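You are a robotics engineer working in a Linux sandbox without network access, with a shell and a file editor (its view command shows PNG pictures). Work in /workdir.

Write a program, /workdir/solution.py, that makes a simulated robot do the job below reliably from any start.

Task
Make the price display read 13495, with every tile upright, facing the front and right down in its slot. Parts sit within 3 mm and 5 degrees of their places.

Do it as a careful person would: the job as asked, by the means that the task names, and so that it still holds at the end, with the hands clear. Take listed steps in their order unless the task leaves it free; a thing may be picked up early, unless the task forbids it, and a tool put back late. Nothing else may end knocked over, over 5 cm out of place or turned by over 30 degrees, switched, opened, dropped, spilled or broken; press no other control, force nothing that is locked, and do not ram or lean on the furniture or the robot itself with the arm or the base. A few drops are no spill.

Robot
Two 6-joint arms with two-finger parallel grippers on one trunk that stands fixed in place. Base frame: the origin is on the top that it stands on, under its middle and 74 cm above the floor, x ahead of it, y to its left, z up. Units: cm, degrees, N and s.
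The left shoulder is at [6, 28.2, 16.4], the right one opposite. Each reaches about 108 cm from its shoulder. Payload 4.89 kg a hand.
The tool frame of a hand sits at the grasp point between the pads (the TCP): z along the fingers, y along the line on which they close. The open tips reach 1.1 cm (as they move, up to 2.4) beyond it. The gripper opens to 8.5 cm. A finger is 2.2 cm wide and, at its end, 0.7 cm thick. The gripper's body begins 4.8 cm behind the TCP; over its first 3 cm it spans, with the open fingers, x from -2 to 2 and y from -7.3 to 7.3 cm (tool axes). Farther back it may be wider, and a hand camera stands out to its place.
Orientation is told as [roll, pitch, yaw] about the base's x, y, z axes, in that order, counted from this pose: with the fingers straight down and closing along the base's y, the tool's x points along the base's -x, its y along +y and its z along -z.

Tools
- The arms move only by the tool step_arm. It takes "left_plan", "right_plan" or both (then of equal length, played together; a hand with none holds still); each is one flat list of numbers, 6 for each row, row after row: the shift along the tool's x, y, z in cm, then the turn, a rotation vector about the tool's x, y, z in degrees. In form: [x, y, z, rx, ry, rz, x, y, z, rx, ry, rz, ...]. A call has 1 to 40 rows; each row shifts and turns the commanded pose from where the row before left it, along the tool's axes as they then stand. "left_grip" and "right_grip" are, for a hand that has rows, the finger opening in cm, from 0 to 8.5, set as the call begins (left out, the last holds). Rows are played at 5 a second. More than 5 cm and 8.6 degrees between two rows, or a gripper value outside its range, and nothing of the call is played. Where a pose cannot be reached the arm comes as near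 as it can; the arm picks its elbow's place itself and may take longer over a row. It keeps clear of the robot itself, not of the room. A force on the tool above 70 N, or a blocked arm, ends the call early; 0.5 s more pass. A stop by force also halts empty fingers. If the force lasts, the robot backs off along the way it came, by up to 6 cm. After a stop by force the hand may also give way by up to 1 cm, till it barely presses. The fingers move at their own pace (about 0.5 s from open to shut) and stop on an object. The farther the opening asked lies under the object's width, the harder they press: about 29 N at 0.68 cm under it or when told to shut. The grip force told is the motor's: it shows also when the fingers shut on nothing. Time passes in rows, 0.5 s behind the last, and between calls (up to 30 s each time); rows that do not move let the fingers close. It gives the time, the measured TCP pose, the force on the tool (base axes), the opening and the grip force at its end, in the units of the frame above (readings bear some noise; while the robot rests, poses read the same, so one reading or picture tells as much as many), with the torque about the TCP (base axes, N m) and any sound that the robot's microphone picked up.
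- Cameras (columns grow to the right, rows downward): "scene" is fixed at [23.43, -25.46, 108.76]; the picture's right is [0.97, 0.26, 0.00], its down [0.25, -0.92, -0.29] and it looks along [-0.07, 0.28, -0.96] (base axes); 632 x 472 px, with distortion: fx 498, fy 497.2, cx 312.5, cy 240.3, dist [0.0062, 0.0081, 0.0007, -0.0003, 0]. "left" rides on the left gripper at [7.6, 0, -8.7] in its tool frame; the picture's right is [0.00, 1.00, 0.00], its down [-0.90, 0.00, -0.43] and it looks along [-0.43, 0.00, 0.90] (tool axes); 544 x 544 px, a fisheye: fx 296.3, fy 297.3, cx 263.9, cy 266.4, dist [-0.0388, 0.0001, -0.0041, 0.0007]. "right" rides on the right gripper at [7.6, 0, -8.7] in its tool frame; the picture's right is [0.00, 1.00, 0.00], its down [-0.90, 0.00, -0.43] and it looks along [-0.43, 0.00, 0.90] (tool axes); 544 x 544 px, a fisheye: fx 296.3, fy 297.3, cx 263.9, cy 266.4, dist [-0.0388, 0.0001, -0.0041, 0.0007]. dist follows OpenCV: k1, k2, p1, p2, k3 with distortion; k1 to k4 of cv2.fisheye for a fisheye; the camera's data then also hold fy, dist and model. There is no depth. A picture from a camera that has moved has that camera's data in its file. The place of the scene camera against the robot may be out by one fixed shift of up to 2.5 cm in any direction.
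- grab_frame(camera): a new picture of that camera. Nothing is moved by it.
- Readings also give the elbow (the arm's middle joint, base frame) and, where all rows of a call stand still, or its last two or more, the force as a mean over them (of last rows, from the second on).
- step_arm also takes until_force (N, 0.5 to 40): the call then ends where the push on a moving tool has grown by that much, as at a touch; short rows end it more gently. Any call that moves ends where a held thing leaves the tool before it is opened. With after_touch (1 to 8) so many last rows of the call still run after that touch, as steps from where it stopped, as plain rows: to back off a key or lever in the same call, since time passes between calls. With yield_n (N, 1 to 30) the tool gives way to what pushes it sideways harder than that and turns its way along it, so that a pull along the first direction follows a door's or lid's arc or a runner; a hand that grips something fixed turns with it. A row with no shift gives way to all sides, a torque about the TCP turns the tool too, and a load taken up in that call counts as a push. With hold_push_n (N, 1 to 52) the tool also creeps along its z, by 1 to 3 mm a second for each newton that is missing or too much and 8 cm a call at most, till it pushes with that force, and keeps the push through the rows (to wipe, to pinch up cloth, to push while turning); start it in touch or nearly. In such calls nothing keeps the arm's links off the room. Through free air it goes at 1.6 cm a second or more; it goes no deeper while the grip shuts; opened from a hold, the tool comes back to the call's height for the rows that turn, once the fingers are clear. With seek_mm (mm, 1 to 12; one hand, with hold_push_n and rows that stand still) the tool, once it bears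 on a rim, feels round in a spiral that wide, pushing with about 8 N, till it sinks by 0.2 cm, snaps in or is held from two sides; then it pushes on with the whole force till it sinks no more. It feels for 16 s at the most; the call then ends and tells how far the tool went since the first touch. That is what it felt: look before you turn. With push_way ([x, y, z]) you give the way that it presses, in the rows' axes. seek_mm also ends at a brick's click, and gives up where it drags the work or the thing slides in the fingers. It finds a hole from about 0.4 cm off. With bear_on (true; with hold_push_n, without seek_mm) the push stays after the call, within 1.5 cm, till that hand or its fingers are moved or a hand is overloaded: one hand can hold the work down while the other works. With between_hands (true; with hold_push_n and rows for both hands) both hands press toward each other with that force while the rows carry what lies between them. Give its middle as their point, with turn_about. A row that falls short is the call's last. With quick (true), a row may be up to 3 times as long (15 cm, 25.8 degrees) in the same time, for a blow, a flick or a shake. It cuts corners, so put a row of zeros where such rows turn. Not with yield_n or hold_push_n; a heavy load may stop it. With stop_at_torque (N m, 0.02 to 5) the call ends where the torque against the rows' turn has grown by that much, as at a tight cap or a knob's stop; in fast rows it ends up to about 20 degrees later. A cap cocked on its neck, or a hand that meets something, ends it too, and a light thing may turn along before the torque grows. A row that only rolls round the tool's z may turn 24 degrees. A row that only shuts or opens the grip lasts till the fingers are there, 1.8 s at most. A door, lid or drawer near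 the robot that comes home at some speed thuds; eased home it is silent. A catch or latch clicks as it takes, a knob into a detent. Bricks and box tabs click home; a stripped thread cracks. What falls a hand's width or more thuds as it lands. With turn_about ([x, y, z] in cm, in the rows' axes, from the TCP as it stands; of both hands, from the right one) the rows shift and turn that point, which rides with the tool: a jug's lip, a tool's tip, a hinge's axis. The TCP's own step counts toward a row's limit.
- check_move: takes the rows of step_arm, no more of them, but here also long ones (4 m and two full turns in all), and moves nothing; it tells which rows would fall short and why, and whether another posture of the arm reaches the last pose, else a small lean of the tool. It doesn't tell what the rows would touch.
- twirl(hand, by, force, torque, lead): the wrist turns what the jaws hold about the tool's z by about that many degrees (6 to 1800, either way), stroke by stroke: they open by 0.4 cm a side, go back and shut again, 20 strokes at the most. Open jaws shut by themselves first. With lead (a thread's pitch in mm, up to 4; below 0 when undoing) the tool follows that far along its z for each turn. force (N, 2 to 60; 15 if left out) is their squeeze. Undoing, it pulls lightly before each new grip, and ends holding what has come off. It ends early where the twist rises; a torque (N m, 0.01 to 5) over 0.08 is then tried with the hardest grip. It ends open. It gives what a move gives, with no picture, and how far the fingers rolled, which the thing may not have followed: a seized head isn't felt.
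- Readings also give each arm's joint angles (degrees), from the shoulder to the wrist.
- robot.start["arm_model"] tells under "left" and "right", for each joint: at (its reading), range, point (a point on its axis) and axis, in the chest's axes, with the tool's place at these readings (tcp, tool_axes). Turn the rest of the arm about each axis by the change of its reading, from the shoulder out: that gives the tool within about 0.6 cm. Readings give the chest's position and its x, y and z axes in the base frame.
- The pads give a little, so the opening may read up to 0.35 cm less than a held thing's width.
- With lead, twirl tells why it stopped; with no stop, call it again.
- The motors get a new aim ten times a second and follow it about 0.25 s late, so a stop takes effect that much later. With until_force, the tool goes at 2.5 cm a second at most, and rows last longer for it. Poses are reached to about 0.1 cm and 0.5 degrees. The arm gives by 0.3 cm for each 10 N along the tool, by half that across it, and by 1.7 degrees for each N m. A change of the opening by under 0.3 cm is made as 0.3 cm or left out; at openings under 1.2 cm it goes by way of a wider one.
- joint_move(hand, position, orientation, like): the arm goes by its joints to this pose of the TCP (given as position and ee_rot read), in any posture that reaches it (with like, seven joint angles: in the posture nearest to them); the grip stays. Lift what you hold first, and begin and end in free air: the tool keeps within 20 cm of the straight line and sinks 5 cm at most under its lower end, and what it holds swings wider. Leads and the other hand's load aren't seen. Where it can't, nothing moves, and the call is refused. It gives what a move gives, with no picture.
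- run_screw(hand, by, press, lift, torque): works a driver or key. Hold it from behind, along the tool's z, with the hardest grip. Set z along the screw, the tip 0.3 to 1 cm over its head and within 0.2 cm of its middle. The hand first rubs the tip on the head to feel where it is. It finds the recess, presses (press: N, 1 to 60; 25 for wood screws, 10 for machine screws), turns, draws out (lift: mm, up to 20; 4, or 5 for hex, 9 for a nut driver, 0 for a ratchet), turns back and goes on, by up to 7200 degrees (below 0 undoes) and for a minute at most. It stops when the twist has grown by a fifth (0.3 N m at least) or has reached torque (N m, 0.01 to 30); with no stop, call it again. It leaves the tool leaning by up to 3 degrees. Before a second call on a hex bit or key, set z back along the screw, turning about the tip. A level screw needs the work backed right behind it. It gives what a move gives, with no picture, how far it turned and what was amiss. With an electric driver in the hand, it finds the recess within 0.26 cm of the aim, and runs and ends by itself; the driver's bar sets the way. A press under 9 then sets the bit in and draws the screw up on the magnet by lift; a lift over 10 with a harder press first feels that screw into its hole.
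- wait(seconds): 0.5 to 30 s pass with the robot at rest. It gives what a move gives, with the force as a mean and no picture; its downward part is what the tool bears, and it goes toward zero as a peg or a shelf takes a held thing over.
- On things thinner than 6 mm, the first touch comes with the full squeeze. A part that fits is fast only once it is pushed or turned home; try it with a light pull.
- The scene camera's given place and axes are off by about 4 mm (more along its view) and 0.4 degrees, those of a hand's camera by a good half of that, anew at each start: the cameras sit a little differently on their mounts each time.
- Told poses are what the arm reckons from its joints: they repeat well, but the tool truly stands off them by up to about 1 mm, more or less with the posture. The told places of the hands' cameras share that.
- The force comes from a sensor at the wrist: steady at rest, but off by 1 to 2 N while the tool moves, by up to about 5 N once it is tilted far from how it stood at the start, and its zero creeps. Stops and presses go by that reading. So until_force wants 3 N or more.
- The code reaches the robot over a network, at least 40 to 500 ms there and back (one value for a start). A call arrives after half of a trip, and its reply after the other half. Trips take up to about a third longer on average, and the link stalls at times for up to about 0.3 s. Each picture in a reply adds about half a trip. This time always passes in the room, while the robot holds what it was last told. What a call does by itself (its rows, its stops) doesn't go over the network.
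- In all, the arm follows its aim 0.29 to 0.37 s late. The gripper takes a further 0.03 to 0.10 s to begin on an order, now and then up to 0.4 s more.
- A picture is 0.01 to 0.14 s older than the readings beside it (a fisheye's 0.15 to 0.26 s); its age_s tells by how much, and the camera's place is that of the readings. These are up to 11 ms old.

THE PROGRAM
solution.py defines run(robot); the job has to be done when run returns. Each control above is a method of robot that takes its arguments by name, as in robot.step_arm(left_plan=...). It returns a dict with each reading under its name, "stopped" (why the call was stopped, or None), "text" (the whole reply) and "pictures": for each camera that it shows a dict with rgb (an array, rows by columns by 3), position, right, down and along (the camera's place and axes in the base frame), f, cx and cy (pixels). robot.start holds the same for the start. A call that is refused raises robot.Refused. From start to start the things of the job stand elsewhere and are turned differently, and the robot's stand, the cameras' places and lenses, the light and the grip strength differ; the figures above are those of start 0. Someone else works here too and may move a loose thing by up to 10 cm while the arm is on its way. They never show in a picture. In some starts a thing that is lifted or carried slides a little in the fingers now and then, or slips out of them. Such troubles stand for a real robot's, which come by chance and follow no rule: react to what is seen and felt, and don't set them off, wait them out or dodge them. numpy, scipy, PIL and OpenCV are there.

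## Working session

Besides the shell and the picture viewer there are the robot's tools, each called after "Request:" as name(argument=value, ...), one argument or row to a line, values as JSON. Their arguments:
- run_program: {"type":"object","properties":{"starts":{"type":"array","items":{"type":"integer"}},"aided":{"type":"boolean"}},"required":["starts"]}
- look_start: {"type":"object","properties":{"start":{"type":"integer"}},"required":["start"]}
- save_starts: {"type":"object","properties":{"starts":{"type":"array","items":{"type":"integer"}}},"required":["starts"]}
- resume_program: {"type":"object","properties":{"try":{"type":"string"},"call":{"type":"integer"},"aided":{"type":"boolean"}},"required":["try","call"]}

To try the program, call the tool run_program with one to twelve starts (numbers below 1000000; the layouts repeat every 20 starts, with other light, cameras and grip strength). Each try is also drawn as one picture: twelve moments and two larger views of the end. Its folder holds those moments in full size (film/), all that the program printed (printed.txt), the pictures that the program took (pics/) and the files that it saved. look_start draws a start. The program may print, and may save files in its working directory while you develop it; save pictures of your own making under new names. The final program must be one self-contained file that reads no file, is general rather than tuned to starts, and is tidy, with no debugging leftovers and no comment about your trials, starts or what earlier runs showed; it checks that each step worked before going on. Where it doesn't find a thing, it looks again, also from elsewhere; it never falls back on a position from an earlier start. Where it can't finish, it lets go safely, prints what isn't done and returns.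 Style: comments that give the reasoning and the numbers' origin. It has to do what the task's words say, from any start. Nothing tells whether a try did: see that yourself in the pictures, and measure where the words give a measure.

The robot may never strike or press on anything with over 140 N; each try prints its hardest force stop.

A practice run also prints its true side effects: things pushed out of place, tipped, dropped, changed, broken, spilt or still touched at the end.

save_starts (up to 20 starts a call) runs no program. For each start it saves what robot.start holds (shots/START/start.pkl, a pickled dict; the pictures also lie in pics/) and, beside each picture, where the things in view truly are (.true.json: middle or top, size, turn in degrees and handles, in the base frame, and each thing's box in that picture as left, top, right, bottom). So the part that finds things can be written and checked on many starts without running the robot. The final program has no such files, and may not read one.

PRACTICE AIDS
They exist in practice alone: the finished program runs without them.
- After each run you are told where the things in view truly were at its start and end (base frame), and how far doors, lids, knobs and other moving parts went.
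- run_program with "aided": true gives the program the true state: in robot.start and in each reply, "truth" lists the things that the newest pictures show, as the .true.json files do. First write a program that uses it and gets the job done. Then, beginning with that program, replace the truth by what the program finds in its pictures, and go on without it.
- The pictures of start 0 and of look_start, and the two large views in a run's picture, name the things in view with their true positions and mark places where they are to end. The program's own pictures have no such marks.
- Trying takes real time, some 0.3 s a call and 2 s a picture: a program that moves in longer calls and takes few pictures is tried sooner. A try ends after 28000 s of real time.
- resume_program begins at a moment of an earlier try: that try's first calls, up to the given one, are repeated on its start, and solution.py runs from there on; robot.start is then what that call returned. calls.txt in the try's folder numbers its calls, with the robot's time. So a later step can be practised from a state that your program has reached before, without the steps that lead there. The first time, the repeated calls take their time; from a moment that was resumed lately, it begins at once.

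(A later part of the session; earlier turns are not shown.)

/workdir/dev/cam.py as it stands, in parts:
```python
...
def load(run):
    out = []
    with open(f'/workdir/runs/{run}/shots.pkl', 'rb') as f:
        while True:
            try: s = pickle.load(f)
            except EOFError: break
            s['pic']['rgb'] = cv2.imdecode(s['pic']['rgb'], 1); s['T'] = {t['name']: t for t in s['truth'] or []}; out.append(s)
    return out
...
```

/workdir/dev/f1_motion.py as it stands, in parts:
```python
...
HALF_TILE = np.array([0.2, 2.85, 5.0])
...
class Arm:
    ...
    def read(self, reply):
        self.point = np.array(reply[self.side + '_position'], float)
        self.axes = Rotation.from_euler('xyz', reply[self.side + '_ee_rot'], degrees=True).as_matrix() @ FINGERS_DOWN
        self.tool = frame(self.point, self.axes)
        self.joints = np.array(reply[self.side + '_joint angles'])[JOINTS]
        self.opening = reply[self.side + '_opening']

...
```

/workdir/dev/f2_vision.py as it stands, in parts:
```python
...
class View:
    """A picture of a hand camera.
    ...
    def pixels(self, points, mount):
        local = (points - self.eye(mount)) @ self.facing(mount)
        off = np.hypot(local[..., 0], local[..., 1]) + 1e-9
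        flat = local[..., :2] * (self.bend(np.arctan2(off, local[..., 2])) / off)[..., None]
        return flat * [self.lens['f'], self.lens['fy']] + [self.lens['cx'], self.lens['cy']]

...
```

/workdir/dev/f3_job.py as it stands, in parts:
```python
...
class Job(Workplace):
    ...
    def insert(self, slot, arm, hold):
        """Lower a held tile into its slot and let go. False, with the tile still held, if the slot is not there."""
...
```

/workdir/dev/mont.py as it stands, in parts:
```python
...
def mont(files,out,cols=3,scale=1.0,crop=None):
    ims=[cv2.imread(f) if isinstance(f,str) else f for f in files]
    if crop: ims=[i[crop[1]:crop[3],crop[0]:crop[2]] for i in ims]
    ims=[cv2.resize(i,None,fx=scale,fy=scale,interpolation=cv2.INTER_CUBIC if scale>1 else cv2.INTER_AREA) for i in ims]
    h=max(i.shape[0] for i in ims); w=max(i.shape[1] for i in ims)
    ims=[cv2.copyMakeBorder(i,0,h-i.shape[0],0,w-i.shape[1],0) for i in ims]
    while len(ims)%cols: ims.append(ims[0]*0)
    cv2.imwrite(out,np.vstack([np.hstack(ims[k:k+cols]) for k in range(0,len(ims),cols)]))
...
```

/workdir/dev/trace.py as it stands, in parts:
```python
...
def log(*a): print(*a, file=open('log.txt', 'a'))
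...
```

```bash
cd /workdir && cat dev/cam.py dev/mont.py; sed -n 50,100p runs/016_start41/log.txt | cut -c1-220
```

```text
import numpy as np, cv2, pickle
def project(pic, P):
    P = np.asarray(P, float)
    M = np.array([pic['right'], pic['down'], pic['along']], float)
    q = (P - pic['position']) @ M.T
    x, y, z = q[..., 0], q[..., 1], q[..., 2]
    k = pic['dist']
    if pic['model'] == 'fisheye':
        r = np.maximum(np.hypot(x, y), 1e-9); t = np.arctan2(r, z); t2 = t * t
        s = t * (1 + t2 * (k[0] + t2 * (k[1] + t2 * (k[2] + t2 * k[3])))) / r
        a, b = x * s, y * s
    else:
        x, y = x / z, y / z; r2 = x * x + y * y
        s = 1 + r2 * (k[0] + r2 * (k[1] + r2 * k[4]))
        a = x * s + 2 * k[2] * x * y + k[3] * (r2 + 2 * x * x); b = y * s + k[2] * (r2 + 2 * y * y) + 2 * k[3] * x * y
    return np.stack([pic['f'] * a + pic['cx'], pic['fy'] * b + pic['cy']], -1)
def rect(pic, o, e1, e2, r1, r2, res, interp=cv2.INTER_CUBIC):
    a = np.arange(r1[0], r1[1], res); b = np.arange(r2[0], r2[1], res)
    P = o + a[None, :, None] * e1 + b[:, None, None] * e2
    uv = project(pic, P).astype(np.float32)
    return cv2.remap(pic['rgb'], uv[..., 0], uv[..., 1], interp)
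def grid(im, r1, r2, res, step=1.0, sgn=1):
    im = np.ascontiguousarray(im[..., ::-1])
    for v in np.arange(np.ceil(r1[0] / step) * step, r1[1], step):
        x = int(round((v - r1[0]) / res)); cv2.line(im, (x, 0), (x, 10), (0, 0, 255)); cv2.putText(im, f'{v:g}', (x + 2, 20), 0, 0.4, (0, 0, 255))
    for v in np.arange(np.ceil(r2[0] / step) * step, r2[1], step):
        y = int(round((v - r2[0]) / res)); cv2.line(im, (0, y), (10, y), (0, 0, 255)); cv2.putText(im, f'{sgn*v:g}', (12, y + 4), 0, 0.4, (0, 0, 255))
    return im
def bright(im, g=0.55): return (255 * (im / 255.0) ** g).astype(np.uint8)
def load(run):
    out = []
    with open(f'/workdir/runs/{run}/shots.pkl', 'rb') as f:
        while True:
            try: s = pickle.load(f)
            except EOFError: break
            s['pic']['rgb'] = cv2.imdecode(s['pic']['rgb'], 1); s['T'] = {t['name']: t for t in s['truth'] or []}; out.append(s)
    return out
def label(s):
    im = np.ascontiguousarray(s['pic']['rgb'][..., ::-1]); cv2.putText(im, s['side'][0] + ' ' + s['tag'], (3, 15), 0, 0.5, (0, 255, 255)); return im
import sys,cv2,numpy as np
def mont(files,out,cols=3,scale=1.0,crop=None):
    ims=[cv2.imread(f) if isinstance(f,str) else f for f in files]
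    if crop: ims=[i[crop[1]:crop[3],crop[0]:crop[2]] for i in ims]
    ims=[cv2.resize(i,None,fx=scale,fy=scale,interpolation=cv2.INTER_CUBIC if scale>1 else cv2.INTER_AREA) for i in ims]
    h=max(i.shape[0] for i in ims); w=max(i.shape[1] for i in ims)
    ims=[cv2.copyMakeBorder(i,0,h-i.shape[0],0,w-i.shape[1],0) for i in ims]
    while len(ims)%cols: ims.append(ims[0]*0)
    cv2.imwrite(out,np.vstack([np.hstack(ims[k:k+cols]) for k in range(0,len(ims),cols)]))
if __name__=='__main__':
    mont(sys.argv[3:],'/workdir/pics/m.png',int(sys.argv[1]),float(sys.argv[2]))
move left take_from_rack [ 34.05  41.68  10.1   89.69 -15.     0.  ] -> [34.08 41.72 10.19] [0.0, -15.1, 90.1] F [-0.1, -0.2, 0.3] op 2.99 t 139.5   
move left close_on [ 34.05  41.68  10.1   89.69 -15.     0.  ] -> [34.07 41.72 10.19] [0.1, -15.1, 89.6] F [-0.4, 0.1, 0.7] op 0.39 t 141.2   
move left take_from_rack [ 34.05  41.68  12.6   89.69 -15.     0.  ] -> [34.03 41.71 12.61] [0.0, -15.1, 89.6] F [-0.1, 0.2, -0.3] op 0.39 t 142.7   
move left _dropping [ 31.43  27.84  27.39  90.27 -15.     0.  ] -> [31.37 27.9  27.46] [0.2, -15.2, 90.5] F [-0.1, 0.5, -0.2] op 0.39 t 145.7   
move left _dropping [ 29.85  19.54  27.39  90.62 -15.     0.  ] -> [29.86 19.56 27.42] [0.1, -14.9, 90.5] F [-0.4, 0.4, 0.2] op 0.99 t 147.4   
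DROP 3 [29.86 19.56 27.42] 10 19
move left _dropping [ 29.85  19.54  27.39  90.62 -15.     0.  ] -> [29.87 19.57 27.41] [0.1, -14.9, 90.5] F [-0.4, 0.7, 0.0] op 0.0 t 148.9   
move left let_go [ 29.85  19.54  27.39  90.62 -15.     0.  ] -> [29.87 19.57 27.41] [0.1, -14.9, 90.5] F [-0.4, 0.3, 0.3] op 2.0 t 150.4   
move left let_go [ 29.85  19.54  27.39  90.62 -15.     0.  ] -> [29.87 19.56 27.41] [-0.3, -15.2, 90.6] F [-0.4, 0.8, 0.0] op 2.0 t 151.6   
SETBACK the tile slipped out of the fingers
move left face_display [  43.6     7.44   24.   -168.68  -40.      0.  ] -> [43.63  7.47 23.95] [0.1, -40.1, -168.8] F [1.2, -0.6, 0.9] op 2.0 t 159.5   
refit [-0.02  0.01  0.05] [23.59  6.99 91.37] share 0.73
heights {0: -0.04}
=== plan 1 left (0, -15)
move left take_from_rack [ 43.05  42.19  20.    90.   -15.     0.  ] -> [42.95 42.17 20.04] [-0.2, -15.1, 90.2] F [-0.3, -0.4, 0.5] op 2.99 t 168.7   
inspect 3 0.13 [34.66 42.49  5.72] [ 1.5  6.6 -3.2]
SETBACK tile 3 does not stand in its rack
move left face_display [  43.58    7.47   24.   -168.63  -40.      0.  ] -> [43.58  7.52 24.  ] [0.0, -40.1, -168.7] F [1.8, -0.7, 0.9] op 2.99 t 177.1   
refit [ 0.   -0.02  0.  ] [23.59  6.97 91.37] share 0.72
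heights {0: -0.05}
move left view_spot [ 31.4   27.57  28.   -90.     0.     0.  ] -> [31.35 27.57 28.  ] [0.1, -0.1, -90.0] F [0.5, 0.2, 0.1] op 8.51 t 181.4   
move left view_spot [27.4  19.57 28.    0.    0.    0.  ] -> [27.41 19.55 28.06] [0.2, -0.1, -0.1] F [1.0, 0.4, -0.4] op 8.51 t 185.5   
move left view_spot [31.4  11.57 28.   90.    0.    0.  ] -> [31.41 11.6  27.97] [0.1, 0.0, 90.2] F [0.2, 0.4, -0.1] op 8.51 t 189.6   
move left view_spot [  41.06   16.98   28.   -165.    -10.      0.  ] -> [41.11 17.04 27.98] [0.1, -9.9, -164.9] F [0.2, -0.4, 0.0] op 8.51 t 198.0   
fitted 0.82 [30.9 20.3  2. ]
fitted 0.85 [30.9 20.3  2. ]
fitted 0.61 [33.8  0.2  6.1]
fitted 0.8 [30.9 20.3  2. ]
fitted 0.68 [31.4 20.3  2.5]
read tile None
found None [[0.65, 0.01, -0.76], [0.76, 0.02, 0.65], [0.03, -1.0, 0.0], [30.87, 20.34, 2.0]]
SETBACK the fingers had no room beside tile 3
move left face_display [  43.58    7.45   24.   -168.63  -40.      0.  ] -> [43.56  7.43 23.99] [0.1, -40.1, -168.7] F [1.5, -1.4, 1.4] op 8.51 t 206.8   
refit [ 0.04 -0.01  0.02] [23.63  6.97 91.39] share 0.71
heights {0: -0.05}
move left view_spot [ 31.4   28.34  28.   -90.     0.     0.  ] -> [31.41 28.33 27.97] [0.1, 0.0, -90.1] F [-0.2, 0.2, 0.1] op 8.51 t 211.1   
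move left view_spot [27.4  20.34 28.    0.    0.    0.  ] -> [27.45 20.33 28.03] [-0.1, 0.0, 0.0] F [0.6, 0.4, -0.1] op 8.51 t 215.2   
move left view_spot [31.4  12.34 28.   90.    0.    0.  ] -> [31.43 12.36 28.01] [0.1, -0.1, 90.0] F [0.3, 0.3, -0.5] op 8.51 t 219.3   
move left view_spot [  41.06   17.75   28.   -165.    -10.      0.  ] -> [41.05 17.79 27.94] [-0.4, -10.1, -164.8] F [0.4, -0.5, -0.4] op 8.51 t 227.6   
fitted 0.83 [30.9 20.3  2. ]
fitted 0.82 [30.9 20.3  2.1]
fitted 0.81 [30.9 20.3  2.1]
fitted 0.81 [30.9 20.3  2. ]
fitted 0.84 [30.9 20.3  2.1]
fitted 0.84 [30.9 20.3  2.1]
read tile None
found None [[0.65, 0.02, -0.76], [-0.76, -0.01, -0.65], [-0.02, 1.0, 0.0], [30.86, 20.32, 2.05]]
SETBACK the fingers had no room beside tile 3
move left face_display [  43.62    7.45   24.   -168.61  -40.      0.  ] -> [43.63  7.5  24.  ] [0.0, -40.1, -168.4] F [1.9, -0.7, 1.5] op 8.51 t 236.1   
refit [-0.01  0.01 -0.02] [23.62  6.98 91.37] share 0.72
heights {0: -0.05}
```

View /workdir/runs/016_start41/film.png

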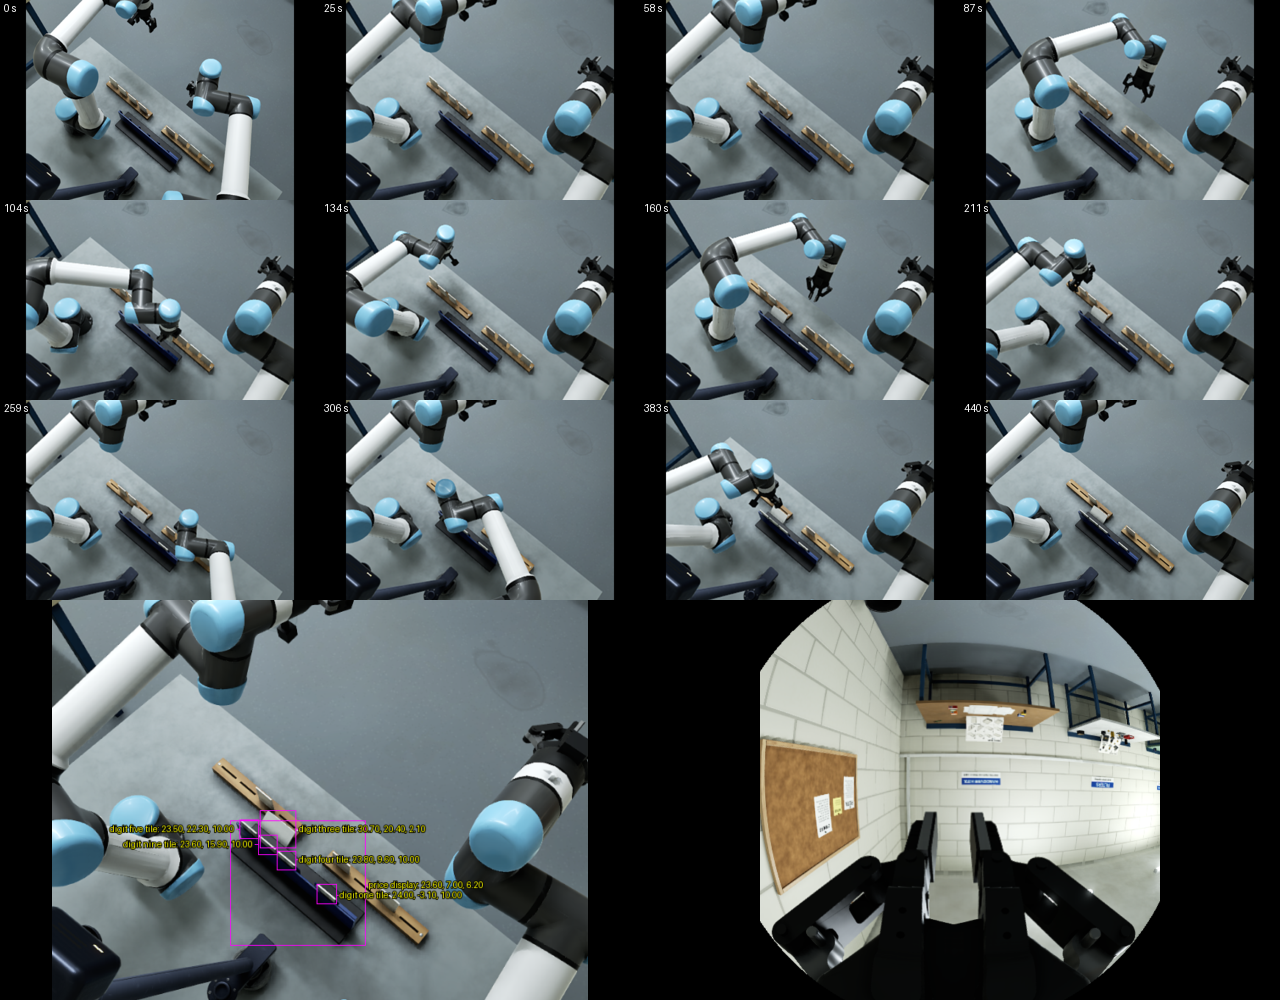

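```bash
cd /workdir
python - <<'E'
import glob,re,math
for d in sorted(glob.glob('/workdir/runs/01[3-6]_start*')):
    try: L=open(d+'/log.txt').read().split('\n')
    except: continue
    for i,l in enumerate(L):
        if 'slipped' in l and not any(x.startswith('DROP') for x in L[max(0,i-6):i]):
            m=[x for x in L[max(0,i-5):i] if x.startswith('move') and 'let_go' not in x]
            nxt=[x for x in L[i:i+40] if x.startswith(('found','lowered'))]
            print(d[-12:], m[-1][5:150] if m else L[i-3][:150], '|', nxt[0][:8] if nxt else '')
E
```

```text
/014_start11 right [ 27.68  20.38  28.24  93.58 -13.4    0.  ] -> [27.58 20.32 28.22] [0.1, -13.3, 93.6] F [0.1 0.5 0.4] op 3.0 t 540.9    | found No
s/014_start9 left [21.21  2.29 27.2  93.64  0.    0.  ] -> [21.21  2.32 27.17] [0.1, -0.4, 93.7] F [ 0.   0.1 -0.3] op 3.0 t 100.8    | found 1 
s/014_start9 right [16.29 -2.88 25.73 94.48  0.    0.  ] -> [16.25 -2.92 25.73] [0.0, 0.2, 94.6] F [0.6 0.6 0. ] op 3.0 t 241.1    | found 1 
015_start100 right sight_foot [ 19.19  -0.21  27.32  98.26 -30.     0.  ] -> [34.06 36.27 22.71] [-0.3, -29.9, 89.6] F [0.0, 0.7, -0.7] op 0.0 t 153.4 stopped | lowered
015_start100 right sight_foot [18.1   6.9  27.19 98.36  0.    0.  ] -> [ 33.89 -12.27  22.8 ] [0.0, 0.2, 90.2] F [-0.6, 0.7, 0.1] op 0.0 t 216.5 stopped in ro | found 4 
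015_start100 right sight_foot [18.11  6.91 27.12 98.36  0.    0.  ] -> [24.31 -0.58 27.12] [-0.2, 0.2, 94.9] F [0.1, 0.0, -0.1] op 0.0 t 240.9 stopped in row  | found 4 
015_start107 left sight_foot [  24.2    -8.43   27.16 -104.33    0.      0.  ] -> [24.15 -8.4  27.16] [0.1, 0.1, -104.3] F [-0.3, 0.0, 0.0] op 0.0 t 94.8 stop | found No
015_start108 left sight_foot [ 24.73  -0.92  27.15 -89.37   0.     0.  ] -> [24.72 -0.86 27.22] [0.0, -0.1, -89.4] F [0.2, -0.3, 0.1] op 0.0 t 96.4 stopped in | found 1 
/016_start40 left take_fallen [  24.59   18.28   26.   -194.02    0.      0.  ] -> [24.54 18.29 26.05] [0.1, 0.0, 165.9] F [-0.3, -0.6, -0.6] op 4.72 t 408.7  | found No
/016_start40 left meet [39.08  1.26 29.29 90.13 44.91  0.12] -> [26.76 16.01 26.55] [0.0, 5.3, -159.4] F [-0.6, 0.5, 0.3] op 4.72 t 462.2 stopped in row 5 (le | found No
/016_start40 left take_fallen [  25.38   10.99    4.28 -167.99    0.      0.  ] -> [25.35 10.92  4.12] [0.0, 0.0, -168.2] F [0.3, -0.1, -0.3] op 4.72 t 511.4  | found No
/016_start42 left _dropping [ 27.35   3.33  27.15 -87.27   0.     0.  ] -> [32.82 16.93 27.25] [0.2, 0.2, -89.3] F [0.3, 0.1, -0.2] op 0.0 t 99.4 stopped in r | lowered
/016_start43 left _dropping [ 29.48  22.11  27.39  94.86 -30.     0.  ] -> [33.96 36.3  22.23] [-0.2, -30.0, 89.8] F [0.5, 0.6, -1.0] op 0.0 t 148.4 stopped i | lowered
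/016_start46 right bring [ 30.72  -6.66  27.37 -98.68 -15.     0.  ] -> [30.77 -6.63 27.38] [-0.3, -15.1, -98.8] F [0.4, 0.0, 0.2] op 0.0 t 209.5 stopped in r | found No
/016_start46 right insert [ 27.71  -7.82  25.7  -98.91 -15.     0.  ] -> [27.69 -7.82 25.73] [0.0, -15.0, -98.8] F [0.2, -0.6, 0.3] op 0.0 t 324.5 stopped in  | lowered
/016_start47 left sight_foot [25.7  -2.4  27.14 75.58  0.    0.  ] -> [38.95 32.22 24.15] [-0.1, -0.2, 89.9] F [0.4, 0.6, -0.1] op 0.0 t 153.9 stopped in row  | lowered
/016_start47 right sight_foot [27.35  3.75 27.21 75.65  0.    0.  ] -> [ 38.95 -17.2   22.8 ] [0.1, -0.1, 89.5] F [0.0, 0.4, 0.0] op 0.0 t 230.6 stopped in ro | lowered
```

```bash
cd /workdir && for r in 013 014; do python dev/rsum.py $r 2>&1 | cut -c1-260; done
```

```text
1 Done. cal 2.000e-01 min 0.67 | ok ok 
  L98 drop 4: s@101 F0(N z5.9 tilt42 roll0) P5.7 !digit on fallen tile can@171! F0(4 z3.6 tilt43 roll0) P5.7 ok 
  L238 drop 9: s@241 F0(N z1.0 tilt81 roll2) P5.7 ok ok
2 Done. cal -1.800e-01 min 0.61 | L48 drop 1: s@51 F0(1 z3.3 tilt90 roll90) P0.4 B ok ok ok ok 
  L222 drop 5: s@225 F0(N z2.1 tilt70 roll2) P5.7 ok
3 Not done: digits [4] are cal 5.0000e-02 min 0.66 | L48 drop 1: s@51 F0(1 z1.3 tilt77 roll1) P5.7 ok ok 
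  L148 drop 4: s@151 B B B B B B B B B B B B LAY LAY LAY LAY LAY LAY LAY LAY LAY LAY LAY !tile 4 did not find its slot@304! F0(4 z5.6 tilt89 roll90) !fingers have no room to take@332! ok ok F0(4 z5.6 tilt89 roll90) !fingers have no room to take@416!
5 Done. cal -6.000e-02 min 0.69 | L48 drop 1: s@51 F0(N z1.9 tilt72 roll4) P5.7 ok ok ok ok 
  L210 drop 5: s@213 ok
6 Done. cal -2.000e-01 min 0.65 | L48 drop 1: s@51 F0(N z2.8 tilt78 roll3) P5.7 ok ok ok 
  L181 drop 9: s@184 F0(9 z3.2 tilt89 roll90) P0.4 B ok ok
7 Done. cal 1.300e-01 min 0.65 | ok 
  L72 drop 3: s@75 F0(3 z0.2 tilt90 roll0) P5.7 ok 
  L151 drop 4: s@154 F0(N z0.2 tilt90 roll0) P5.7 ok ok ok
9 Not done: digits [3] are cal 1.000e-02 min 0.64 | ok 
  L73 drop 3: s@76 F0(3 z1.6 tilt89 roll0) !fingers have no room to take@102! F0(3 z1.6 tilt89 roll1) !fingers have no room to take@119! ok 
  L159 drop 9: s@162 F0(9 z0.2 tilt90 roll0) P5.7 !fingers did not close on the@200! F0(9 z0.2 tilt90 roll0) P5.7 ok ok F0(3 z1.6 tilt89 roll0) !fingers have no room to take@299!
10 Not done: digits [5] are cal 2.400e-01 min 0.66 | ok ok ok 
  L124 drop 9: s@127 F0(N z0.9 tilt82 roll2) P5.7 ok 
  L217 drop 5: s@220 F0(N z0.2 tilt90 roll0) !fingers have no room to take@254! F0(N z0.2 tilt90 roll0) !fingers have no room to take@274! F0(N z0.2 tilt90 roll0) !fingers have no room to take@294!
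3 Not done: digits [3] are cal 1.0000e-02 min 0.67 | ok 
  L73 drop 3: s@76 !tile 3 is not to be seen@181! F0(N z1.2 tilt87 roll27) !fingers had no room to take @280! 
  L295 drop 4: s@298 F0(4 z2.8 tilt90 roll90) P0.4 ok ok ok !tile 3 is not to be seen@519! !tile 3 is not to be seen@618! !tile 3 is not to be seen@717!
4 Done. cal -5.000e-02 min 0.65 | ok 
  L75 drop 3: s@78 ok ok ok 
  L174 drop 5: s@177 F0(N z1.7 tilt71 roll0) P5.7 ok
8 Not done: digits [3] are cal -1.100e-01 min 0.61 | L48 drop 1: s@51 F0(1 z1.3 tilt81 roll6) P5.7 ok 
  L123 drop 3: s@126 F0(N z3.6 tilt44 roll0) P5.7 !hands cannot pass tile o@235! F0(N z3.4 tilt44 roll0) P5.7 !hands cannot pass tile o@347! ok ok ok F0(N z3.7 tilt45 roll0) P5.7 !hands cannot pass tile o@527! F0(N z3.7 tilt45 roll0) P5.7 !hands cannot pass ti
9 Not done: digits [1, 9]  cal 2.000e-02 min 0.6 | s@48 F0(1 z2.8 tilt90 roll90) P0.4 s@109 F0(1 z4.4 tilt89 roll90) !fingers had no room to take @125! 
  L139 drop 3: s@142 F0(3 z1.3 tilt78 roll2) P5.7 ok ok 
  L239 drop 9: s@242 F0(N z3.8 tilt43 roll1) P5.7 !hands cannot pass tile o@331! F0(N z3.7 tilt46 roll0) P5.7 !hands cannot pass tile o@411! ok F0(N z2.2 tilt90 roll9) !fingers had no room to take @457! F0(N z2.2 tilt89 roll9) !fingers had no room to take @487
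10 Done. cal 1.900e-01 min 0.61 | L48 drop 1: s@51 F0(1 z6.5 tilt8 roll9) P0.4 ok ok 
  L170 drop 4: s@173 ok B ok ok
11 Done. cal 2.000e-02 min 0.61 | L50 drop 1: s@53 F0(1 z0.9 tilt83 roll4) P5.7 ok ok ok ok 
  L207 drop 5: s@210 F0(5 z6.6 tilt11 roll10) P0.4 !hands cannot pass tile o@290! F0(5 z1.6 tilt74 roll0) P5.7 s@335 F0(N z0.2 tilt90 roll0) DRAG !fingers had no room to take @364! F0(N z0.2 tilt90 roll0) P5.7 ok
12 Done. cal 1.000e-02 min 0.63 | L48 drop 1: s@51 F0(1 z1.2 tilt80 roll2) P5.7 ok ok ok ok 
  L203 drop 5: s@206 F0(5 z0.2 tilt90 roll0) P5.7 ok
16 Not done: digits [5] are cal -1.700e-01 min 0.68 | ok 
  L72 drop 3: s@75 ok ok ok 
  L169 drop 5: s@172 F0(N z1.1 tilt80 roll2) DRAG MISS@210 !fingers had no room to take @212! F0(N z1.2 tilt80 roll4) DRAG MISS@237 !fingers had no room to take @239! F0(N z1.2 tilt79 roll2) DRAG MISS@264 !fingers had no room to take @266! F0(N z1.2 tilt80 rol
```

```bash
cd /workdir && grep -n "found\|SETBACK\|pickup\|close_on" runs/016_start43/log.txt | cut -c1-200 | tail -22; cat > dev/v2.py <<'E'
import sys; sys.path.insert(0,'/workdir/dev')
import numpy as np, cv2, pickle, time, re
np.set_printoptions(suppress=True,linewidth=170,precision=3)
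from cam import load,label,bright,grid
from mont import mont
for f in ('f1_motion','f2_vision','f3_job'): exec(open(f'/workdir/dev/{f}.py').read())
def view(s): return View(s['side'],s['pic'],s['point'],s['axes'],s['opening'])
num=lambda t:np.array([float(v) for v in re.findall(r'-?\d+\.?\d*(?:e[-+]\d+)?',t)])
def setup(run):
    cal=num(open(f'/workdir/runs/{run}/log.txt').read().split('calibrated')[1].split(']')[0])
    return load(run),cal[:3],dict(left=cal[3:9],right=cal[9:15])
def draw(im,v,mount,c,A,col):
    P=np.array([c+A@(HALF_TILE*[0,a,b]) for a,b in ((1,1),(-1,1),(-1,-1),(1,-1),(1,1))])
    P=np.concatenate([np.linspace(a,b,6) for a,b in zip(P,P[1:])])
    cv2.polylines(im,[(v.pixels(P,mount)*16).astype(np.int32)],False,col,1,cv2.LINE_AA,4)
def crop(s,M,p,r=90,k=2,im=None):
    v=view(s); x,y=v.pixels(np.array(p,float),M[v.side]).astype(int).clip(r,544-r)
    im=np.ascontiguousarray(s['pic']['rgb'][...,::-1]) if im is None else im
    return cv2.resize(im[y-r:y+r,x-r:x+r],None,fx=k,fy=k,interpolation=cv2.INTER_CUBIC)
E
python - <<'E'
import sys; sys.path.insert(0,'/workdir/dev')
from v2 import *
S,disp,M=setup('016_start43')
L=[s for s in S if s['tag']=='lost']
print(len(L)); t=L[0]['T']['digit nine tile']; print(t)
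for i,s in enumerate(L):
    t=s['T'].get('digit nine tile')
    if t and i%6==0: print(i,t['centre'],t.get('tilt'),t['yaw'])
mont([crop(s,M,L[0]['T']['digit nine tile']['centre']) for s in L[:8]],'/workdir/pics/m.png',4,0.9)
E
```

```text
65:move left close_on [ 33.99  36.31  10.14  89.72 -30.     0.  ] -> [33.97 36.34 10.13] [0.3, -30.0, 89.5] F [0.1, -0.4, 0.1] op 0.4 t 183.3   
88:move right close_on [ 33.96 -12.28   9.9  -89.59   0.     0.  ] -> [ 33.91 -12.32  10.04] [0.1, 0.0, -89.8] F [1.9, 0.5, 0.1] op 0.4 t 235.7   
110:move right close_on [ 33.97 -27.23   9.91  90.01   0.     0.  ] -> [ 34.01 -27.23  10.  ] [0.0, 0.0, 90.0] F [-0.1, -0.2, 0.7] op 0.4 t 279.0   
118:SETBACK the tile slipped out of the fingers
125:SETBACK tile 9 does not stand in its rack
177:SETBACK tile 9 is not to be seen
196:found None [[-0.3, -0.92, -0.26], [0.1, -0.3, 0.95], [-0.95, 0.26, 0.19], [60.57, -22.23, 7.97]]
197:=== pickup right [ 56.6 -21.4   9.7 161.8  48.9 -15. ] 0.4
201:move right close_on [ 56.57 -21.41   9.72 161.76  48.93 -15.01] -> [ 56.53 -21.36   9.75] [-22.4, 46.9, 145.4] F [1.9, 3.6, 0.0] op 0.0 t 695.6   
202:move right close_on [ 49.65 -20.74  15.43 161.76  48.93 -15.01] -> [ 49.63 -20.78  15.43] [-22.4, 46.9, 145.4] F [2.2, 4.0, -0.2] op 2.0 t 699.0   
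203:SETBACK the fingers did not close on the tile
213:move left close_on [ 33.92  29.23  10.11  89.64 -15.     0.  ] -> [33.97 29.14 10.07] [0.0, -14.9, 90.0] F [1.6, -0.7, -0.4] op 0.4 t 724.2   
242:found None [[0.03, -0.75, 0.67], [-0.15, 0.65, 0.74], [-0.99, -0.12, -0.09], [17.15, -63.23, 3.98]]
243:=== pickup right [ 17.2 -64.2   4.8  12.6  -7.5  47.9] 5.7
247:move right close_on [ 17.17 -63.57   4.29  12.59  -7.47  47.87] -> [ 17.27 -63.62   4.35] [47.9, -5.1, 7.2] F [-1.8, -4.1, 0.7] op 4.67 t 836.5   
248:move right close_on [ 17.5  -70.88  10.81  12.59  -7.47  47.87] -> [ 17.53 -70.89  10.9 ] [47.8, -5.1, 7.2] F [-1.7, -2.7, 0.7] op 7.28 t 840.0   
249:SETBACK the fingers did not close on the tile
279:found None [[-0.25, -0.96, 0.14], [0.23, 0.08, 0.97], [-0.94, 0.28, 0.2], [43.4, -63.4, 3.81]]
280:=== pickup right [ 44.2 -63.1   7.  -14.8  11.8  -7.9] 0.4
284:move right close_on [ 44.16 -63.14   6.96 -14.76  11.76  -7.94] -> [ 44.18 -63.2    7.05] [-8.3, 11.5, -16.6] F [0.0, 0.4, 2.3] op 0.0 t 1049.7   
285:move right close_on [ 46.24 -62.43  15.69 -14.76  11.76  -7.94] -> [ 46.23 -62.39  15.81] [-8.3, 11.5, -16.6] F [0.4, -0.1, 2.3] op 2.0 t 1053.4   
286:SETBACK the fingers did not close on the tile
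60
{'name': 'digit nine tile', 'centre': [28.6, -7.1, 2.9], 'size': [5.7, 0.4, 10.0], 'yaw': 94.0, 'tilt': 90, 'foot_top_z': [0.0, 5.7]}
0 [28.6, -7.1, 2.9] 90 94.0
6 [28.6, -7.1, 2.9] 90 94.0
12 [28.6, -7.1, 2.9] 90 94.0
18 [28.6, -7.1, 2.9] 90 94.0
24 [28.6, -7.1, 2.9] 90 94.0
30 [28.6, -7.1, 2.9] 90 94.0
36 [28.6, -7.1, 2.9] 90 94.0
42 [28.6, -7.1, 2.9] 90 94.0
48 [28.6, -7.1, 2.9] 90 94.0
54 [28.6, -7.1, 2.9] 90 94.0
```

View /workdir/pics/m.png

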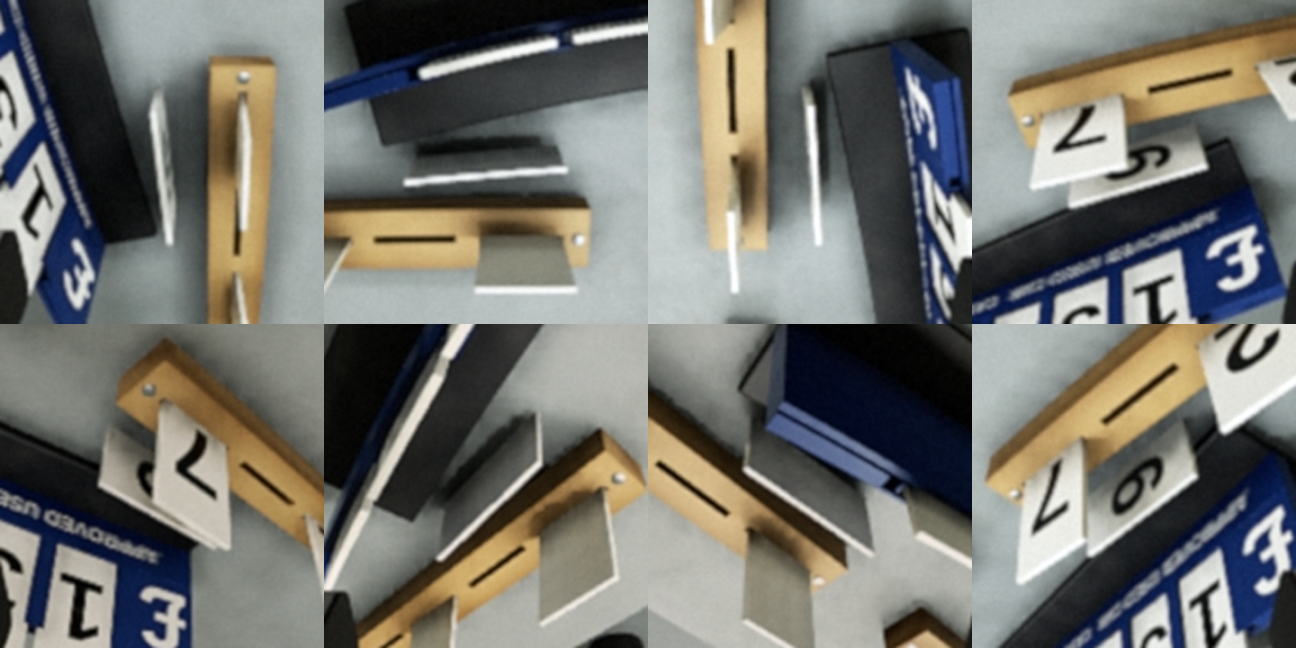

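```bash
cd /workdir && for d in runs/015_start* runs/016_start*; do grep -n -A9 "=== pickup.* 5.7$" $d/log.txt | grep -v "ready\|park" | grep "close_on\|force\|pickup" | cut -c1-190 | sed "s/^/${d: -3} /"; done
```

```text
100 129:=== pickup right [ 25.   -5.4   2.4 199.6   3.7  -1.5] 5.7
100 134-move right close_on [ 25.05  -5.39   1.9  199.61   3.7   -1.5 ] -> [25.05 -5.48  2.1 ] [-1.1, 3.7, -160.6] F [-1.5, -0.8, 6.7] op 5.7 t 299.4   
107 60:=== pickup right [ 29.4  -9.9   2.5 166.8   5.6   0.4] 5.7
107 64-move right close_on [ 29.42  -9.94   1.69 166.81   5.59   0.43] -> [29.4  -9.92  2.02] [0.0, 5.2, 166.6] F [-2.4, 1.0, 11.8] op 5.67 t 156.6   
108 65:=== pickup left [ 25.3  -0.4   5.4 -14.8  19.7   0.3] 5.7
108 69-move left close_on [ 25.04  -0.37   4.68 -14.76  19.66   0.27] -> [25.14 -0.4   4.67] [0.4, 19.7, -14.7] F [1.2, 1.2, 1.8] op 5.71 t 203.6   
t40 168:=== pickup left [  24.6   18.3    2.1 -194.     0.     0. ] 5.7
t40 171-move left take_fallen [  24.59   18.28    1.26 -194.02    0.      0.  ] -> [24.63 18.25  1.66] [0.0, 0.0, 166.2] F [0.5, -0.2, 1.7] op 6.91 t 400.2 stopped in row 20 (left hand): the for
t40 173-move left close_on [  24.59   18.28    1.76 -194.02    0.      0.  ] -> [24.6  18.27  1.98] [0.0, 0.0, 165.8] F [-1.2, 0.6, 8.7] op 5.69 t 403.4   
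t40 196:=== pickup left [  24.9   18.     2.1 -193.8    0.     0. ] 5.7
t40 199-move left take_fallen [  24.89   18.05    1.26 -193.78    0.      0.  ] -> [24.89 18.04  1.65] [0.1, -0.2, 166.4] F [0.0, -0.8, 2.2] op 6.91 t 452.0 stopped in row 20 (left hand): the fo
t40 201-move left close_on [  24.89   18.05    1.74 -193.78    0.      0.  ] -> [24.91 18.04  2.  ] [0.1, -0.2, 166.4] F [0.2, -0.6, 0.4] op 5.72 t 454.8 stopped in row 2 (left hand): the force 
t40 227:=== pickup left [  25.4   11.     2.1 -168.     0.     0. ] 5.7
t40 230-move left take_fallen [  25.38   10.99    1.26 -167.99    0.      0.  ] -> [25.38 10.9   1.68] [0.0, -0.1, -168.2] F [0.4, 0.0, 1.2] op 6.91 t 506.4 stopped in row 20 (left hand): the fo
t40 232-move left close_on [  25.38   10.99    1.78 -167.99    0.      0.  ] -> [25.4  10.88  1.99] [0.0, 0.0, -168.3] F [-1.8, 0.0, 6.6] op 5.69 t 509.7   
t40 254:=== pickup left [  25.3   10.9    2.1 -168.3    0.     0. ] 5.7
t40 257-move left take_fallen [  25.35   10.86    1.26 -168.29    0.      0.  ] -> [25.38 10.83  1.66] [0.0, -0.2, -168.5] F [0.0, 0.1, 1.4] op 6.91 t 559.6 stopped in row 20 (left hand): the fo
t40 259-move left close_on [  25.35   10.86    1.76 -168.29    0.      0.  ] -> [25.37 10.83  1.97] [0.0, -0.1, -168.5] F [-2.0, 1.6, 7.5] op 5.69 t 562.8   
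t42 99:=== pickup left [  30.3    9.8    2.1 -178.8    0.     0. ] 5.7
t42 102-move left take_fallen [  30.25    9.82    1.26 -178.75    0.      0.  ] -> [30.21  9.81  1.69] [0.1, -0.1, -178.8] F [0.0, -0.9, 1.1] op 6.92 t 230.2 stopped in row 20 (left hand): the f
t42 104-move left close_on [  30.25    9.82    1.78 -178.75    0.      0.  ] -> [30.21  9.83  2.02] [0.1, 0.0, -178.7] F [-1.8, -1.3, 8.0] op 5.67 t 233.1   
t43 243:=== pickup right [ 17.2 -64.2   4.8  12.6  -7.5  47.9] 5.7
t43 247-move right close_on [ 17.17 -63.57   4.29  12.59  -7.47  47.87] -> [ 17.27 -63.62   4.35] [47.9, -5.1, 7.2] F [-1.8, -4.1, 0.7] op 4.67 t 836.5   
t43 248-move right close_on [ 17.5  -70.88  10.81  12.59  -7.47  47.87] -> [ 17.53 -70.89  10.9 ] [47.8, -5.1, 7.2] F [-1.7, -2.7, 0.7] op 7.28 t 840.0   
t44 123:=== pickup right [ 27.6  29.2   3.3 164.    0.   -4.8] 5.7
t44 127-move right close_on [ 27.64  29.24   2.46 163.99   0.02  -4.85] -> [27.7  29.23  2.46] [-5.0, 0.1, 164.0] F [-1.2, 0.7, 1.0] op 5.68 t 363.5   
t46 63:=== pickup left [  49.5    5.6    2.3 -119.5   15.     0. ] 5.7
t46 66-move left take_fallen [  49.65    5.78    1.5  -119.5    15.      0.  ] -> [49.61  5.7   1.84] [0.0, 14.9, -119.3] F [0.1, -0.3, 1.5] op 6.96 t 151.4 stopped in row 20 (left hand): the fo
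t46 68-move left close_on [  49.59    5.68    1.94 -119.5    15.      0.  ] -> [49.58  5.65  2.16] [0.1, 14.9, -119.4] F [-1.4, -0.2, 5.8] op 5.68 t 154.4   
t46 114:=== pickup left [ 29.7 -25.8   2.1 -98.4   0.    0. ] 5.7
t46 117-move left take_fallen [ 29.68 -25.78   1.26 -98.38   0.     0.  ] -> [ 29.81 -25.75   1.61] [0.0, 0.0, -98.4] F [-0.3, 0.5, 1.9] op 6.92 t 268.0 stopped in row 20 (left hand): the force 
t46 119-move left close_on [ 29.68 -25.78   1.71 -98.38   0.     0.  ] -> [ 29.78 -25.77   1.96] [0.0, 0.0, -98.4] F [-1.4, 1.6, 5.9] op 5.68 t 270.8   
t46 252:=== pickup right [ 35.6  -9.2   2.6 167.5   5.5   1.2] 5.7
t46 256-move right close_on [ 35.63  -9.28   1.83 167.45   5.46   1.2 ] -> [35.67 -9.12  2.11] [0.6, 5.6, 167.7] F [-1.0, 1.5, 5.9] op 5.68 t 575.9   
t47 176:=== pickup left [  33.8  -17.7    3.  -180.5   19.2    1.1] 5.7
t47 180-move left close_on [  34.01  -17.68    2.26 -180.51   19.22    1.12] -> [ 33.94 -17.73   2.38] [1.0, 19.3, 179.6] F [-1.4, 1.5, 3.9] op 5.7 t 367.2   
```

```bash
cd /workdir && sed -n 165,178p runs/016_start40/log.txt | cut -c1-200; sed -n 196,207p runs/016_start40/log.txt | cut -c1-200;  sed -n 228,236p runs/016_start40/log.txt | cut -c1-200; ls runs/016_start40; grep -n -i "force" runs/016_start40/calls.txt | head
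```

```text
fitted 0.91 [24.6 18.3  0.2]
read tile None
found None [[0.0, 0.0, -1.0], [-0.24, -0.97, -0.0], [-0.97, 0.24, 0.0], [24.59, 18.28, 0.2]]
=== pickup left [  24.6   18.3    2.1 -194.     0.     0. ] 5.7
move left take_fallen [  24.59   18.28   24.   -194.02    0.      0.  ] -> [24.55 18.23 23.98] [-0.1, 0.0, 166.2] F [0.4, -0.5, 0.1] op 6.91 t 392.3   
move left take_fallen [  24.59   18.28    7.06 -194.02    0.      0.  ] -> [24.51 18.25  7.  ] [-0.1, -0.1, 166.2] F [-0.4, -0.3, 0.4] op 6.91 t 395.1   
move left take_fallen [  24.59   18.28    1.26 -194.02    0.      0.  ] -> [24.63 18.25  1.66] [0.0, 0.0, 166.2] F [0.5, -0.2, 1.7] op 6.91 t 400.2 stopped in row 20 (left hand): the force  
move left take_fallen [  24.59   18.28    1.76 -194.02    0.      0.  ] -> [24.6  18.27  1.75] [-0.1, 0.0, 166.2] F [-0.2, 0.2, 0.2] op 6.91 t 401.6   
move left close_on [  24.59   18.28    1.76 -194.02    0.      0.  ] -> [24.6  18.27  1.98] [0.0, 0.0, 165.8] F [-1.2, 0.6, 8.7] op 5.69 t 403.4   
move left take_fallen [  24.59   18.28    4.26 -194.02    0.      0.  ] -> [24.58 18.28  4.25] [0.1, -0.1, 165.9] F [0.0, 0.0, -0.8] op 5.69 t 405.4   
move left take_fallen [  24.59   18.28   26.   -194.02    0.      0.  ] -> [24.54 18.29 26.05] [0.1, 0.0, 165.9] F [-0.3, -0.6, -0.6] op 4.72 t 408.7 stopped in row 11 (left hand): the held   
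move left let_go [  24.59   18.28   26.   -194.02    0.      0.  ] -> [24.54 18.29 26.03] [0.1, 0.0, 165.9] F [-0.1, -0.4, -0.3] op 7.31 t 410.6   
move left let_go [  24.59   18.28   26.   -194.02    0.      0.  ] -> [24.54 18.29 26.03] [0.1, 0.0, 165.9] F [-0.5, -0.4, -0.1] op 7.31 t 411.8   
SETBACK the tile slipped out of the fingers
=== pickup left [  24.9   18.     2.1 -193.8    0.     0. ] 5.7
move left take_fallen [  24.89   18.05   24.   -193.78    0.      0.  ] -> [24.89 18.05 23.97] [-0.3, -0.1, 166.3] F [-0.1, -0.3, 0.2] op 6.91 t 444.1   
move left take_fallen [  24.89   18.05    7.06 -193.78    0.      0.  ] -> [24.89 18.02  7.07] [0.2, -0.3, 166.4] F [0.3, -0.1, 0.5] op 6.91 t 446.9   
move left take_fallen [  24.89   18.05    1.26 -193.78    0.      0.  ] -> [24.89 18.04  1.65] [0.1, -0.2, 166.4] F [0.0, -0.8, 2.2] op 6.91 t 452.0 stopped in row 20 (left hand): the force  
move left take_fallen [  24.89   18.05    1.74 -193.78    0.      0.  ] -> [24.89 18.07  1.76] [0.2, -0.2, 166.4] F [0.0, -0.5, 0.5] op 6.91 t 453.4   
move left close_on [  24.89   18.05    1.74 -193.78    0.      0.  ] -> [24.91 18.04  2.  ] [0.1, -0.2, 166.4] F [0.2, -0.6, 0.4] op 5.72 t 454.8 stopped in row 2 (left hand): the force   
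move left take_fallen [  24.89   18.05    4.24 -193.78    0.      0.  ] -> [24.96 18.    4.5 ] [0.2, -0.2, 166.4] F [-0.3, -0.3, -0.9] op 5.72 t 456.8   
move left take_fallen [  24.89   18.05   26.   -193.78    0.      0.  ] -> [24.9  18.   26.26] [0.2, -0.2, 166.4] F [0.1, -0.6, -1.1] op 5.72 t 460.0   
move left meet [39.08  1.26 29.29 90.13 44.91  0.12] -> [26.76 16.01 26.55] [0.0, 5.3, -159.4] F [-0.6, 0.5, 0.3] op 4.72 t 462.2 stopped in row 5 (left hand): the held t  
move left let_go [  26.65   15.97   26.41 -158.63    5.56    0.01] -> [26.75 16.01 26.54] [0.1, 5.3, -159.5] F [-0.4, 0.7, 1.0] op 7.31 t 464.2   
move left let_go [  26.65   15.97   26.41 -158.63    5.56    0.01] -> [26.75 16.01 26.53] [0.1, 5.3, -159.0] F [-0.4, 0.5, 0.5] op 7.31 t 465.4   
SETBACK the tile slipped out of the fingers
move left take_fallen [  25.38   10.99   24.   -167.99    0.      0.  ] -> [25.38 10.97 23.93] [-0.1, -0.1, -167.7] F [0.8, 0.2, -0.2] op 6.91 t 498.6   
move left take_fallen [  25.38   10.99    7.06 -167.99    0.      0.  ] -> [25.37 10.94  7.07] [-0.1, -0.1, -168.2] F [0.4, 0.0, 0.3] op 6.91 t 501.4   
move left take_fallen [  25.38   10.99    1.26 -167.99    0.      0.  ] -> [25.38 10.9   1.68] [0.0, -0.1, -168.2] F [0.4, 0.0, 1.2] op 6.91 t 506.4 stopped in row 20 (left hand): the force  
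move left take_fallen [  25.38   10.99    1.78 -167.99    0.      0.  ] -> [25.39 10.93  1.75] [-0.1, -0.1, -168.2] F [0.1, -0.3, 0.5] op 6.91 t 507.8   
move left close_on [  25.38   10.99    1.78 -167.99    0.      0.  ] -> [25.4  10.88  1.99] [0.0, 0.0, -168.3] F [-1.8, 0.0, 6.6] op 5.69 t 509.7   
move left take_fallen [  25.38   10.99    4.28 -167.99    0.      0.  ] -> [25.35 10.92  4.12] [0.0, 0.0, -168.2] F [0.3, -0.1, -0.3] op 4.72 t 511.4 stopped in row 5 (left hand): the held t  
move left let_go [  25.38   10.99    4.12 -167.99    0.      0.  ] -> [25.35 10.92  4.12] [-0.1, -0.1, -168.2] F [-0.1, -0.2, -0.5] op 7.31 t 513.3   
move left let_go [  25.38   10.99   22.   -167.99    0.      0.  ] -> [25.38 10.89 22.03] [0.0, 0.0, -168.2] F [0.6, 0.1, -0.3] op 7.31 t 516.7   
SETBACK the tile slipped out of the fingers
calls.txt
film
film.png
log.txt
pics
printed.txt
shots.pkl
solution.py
```

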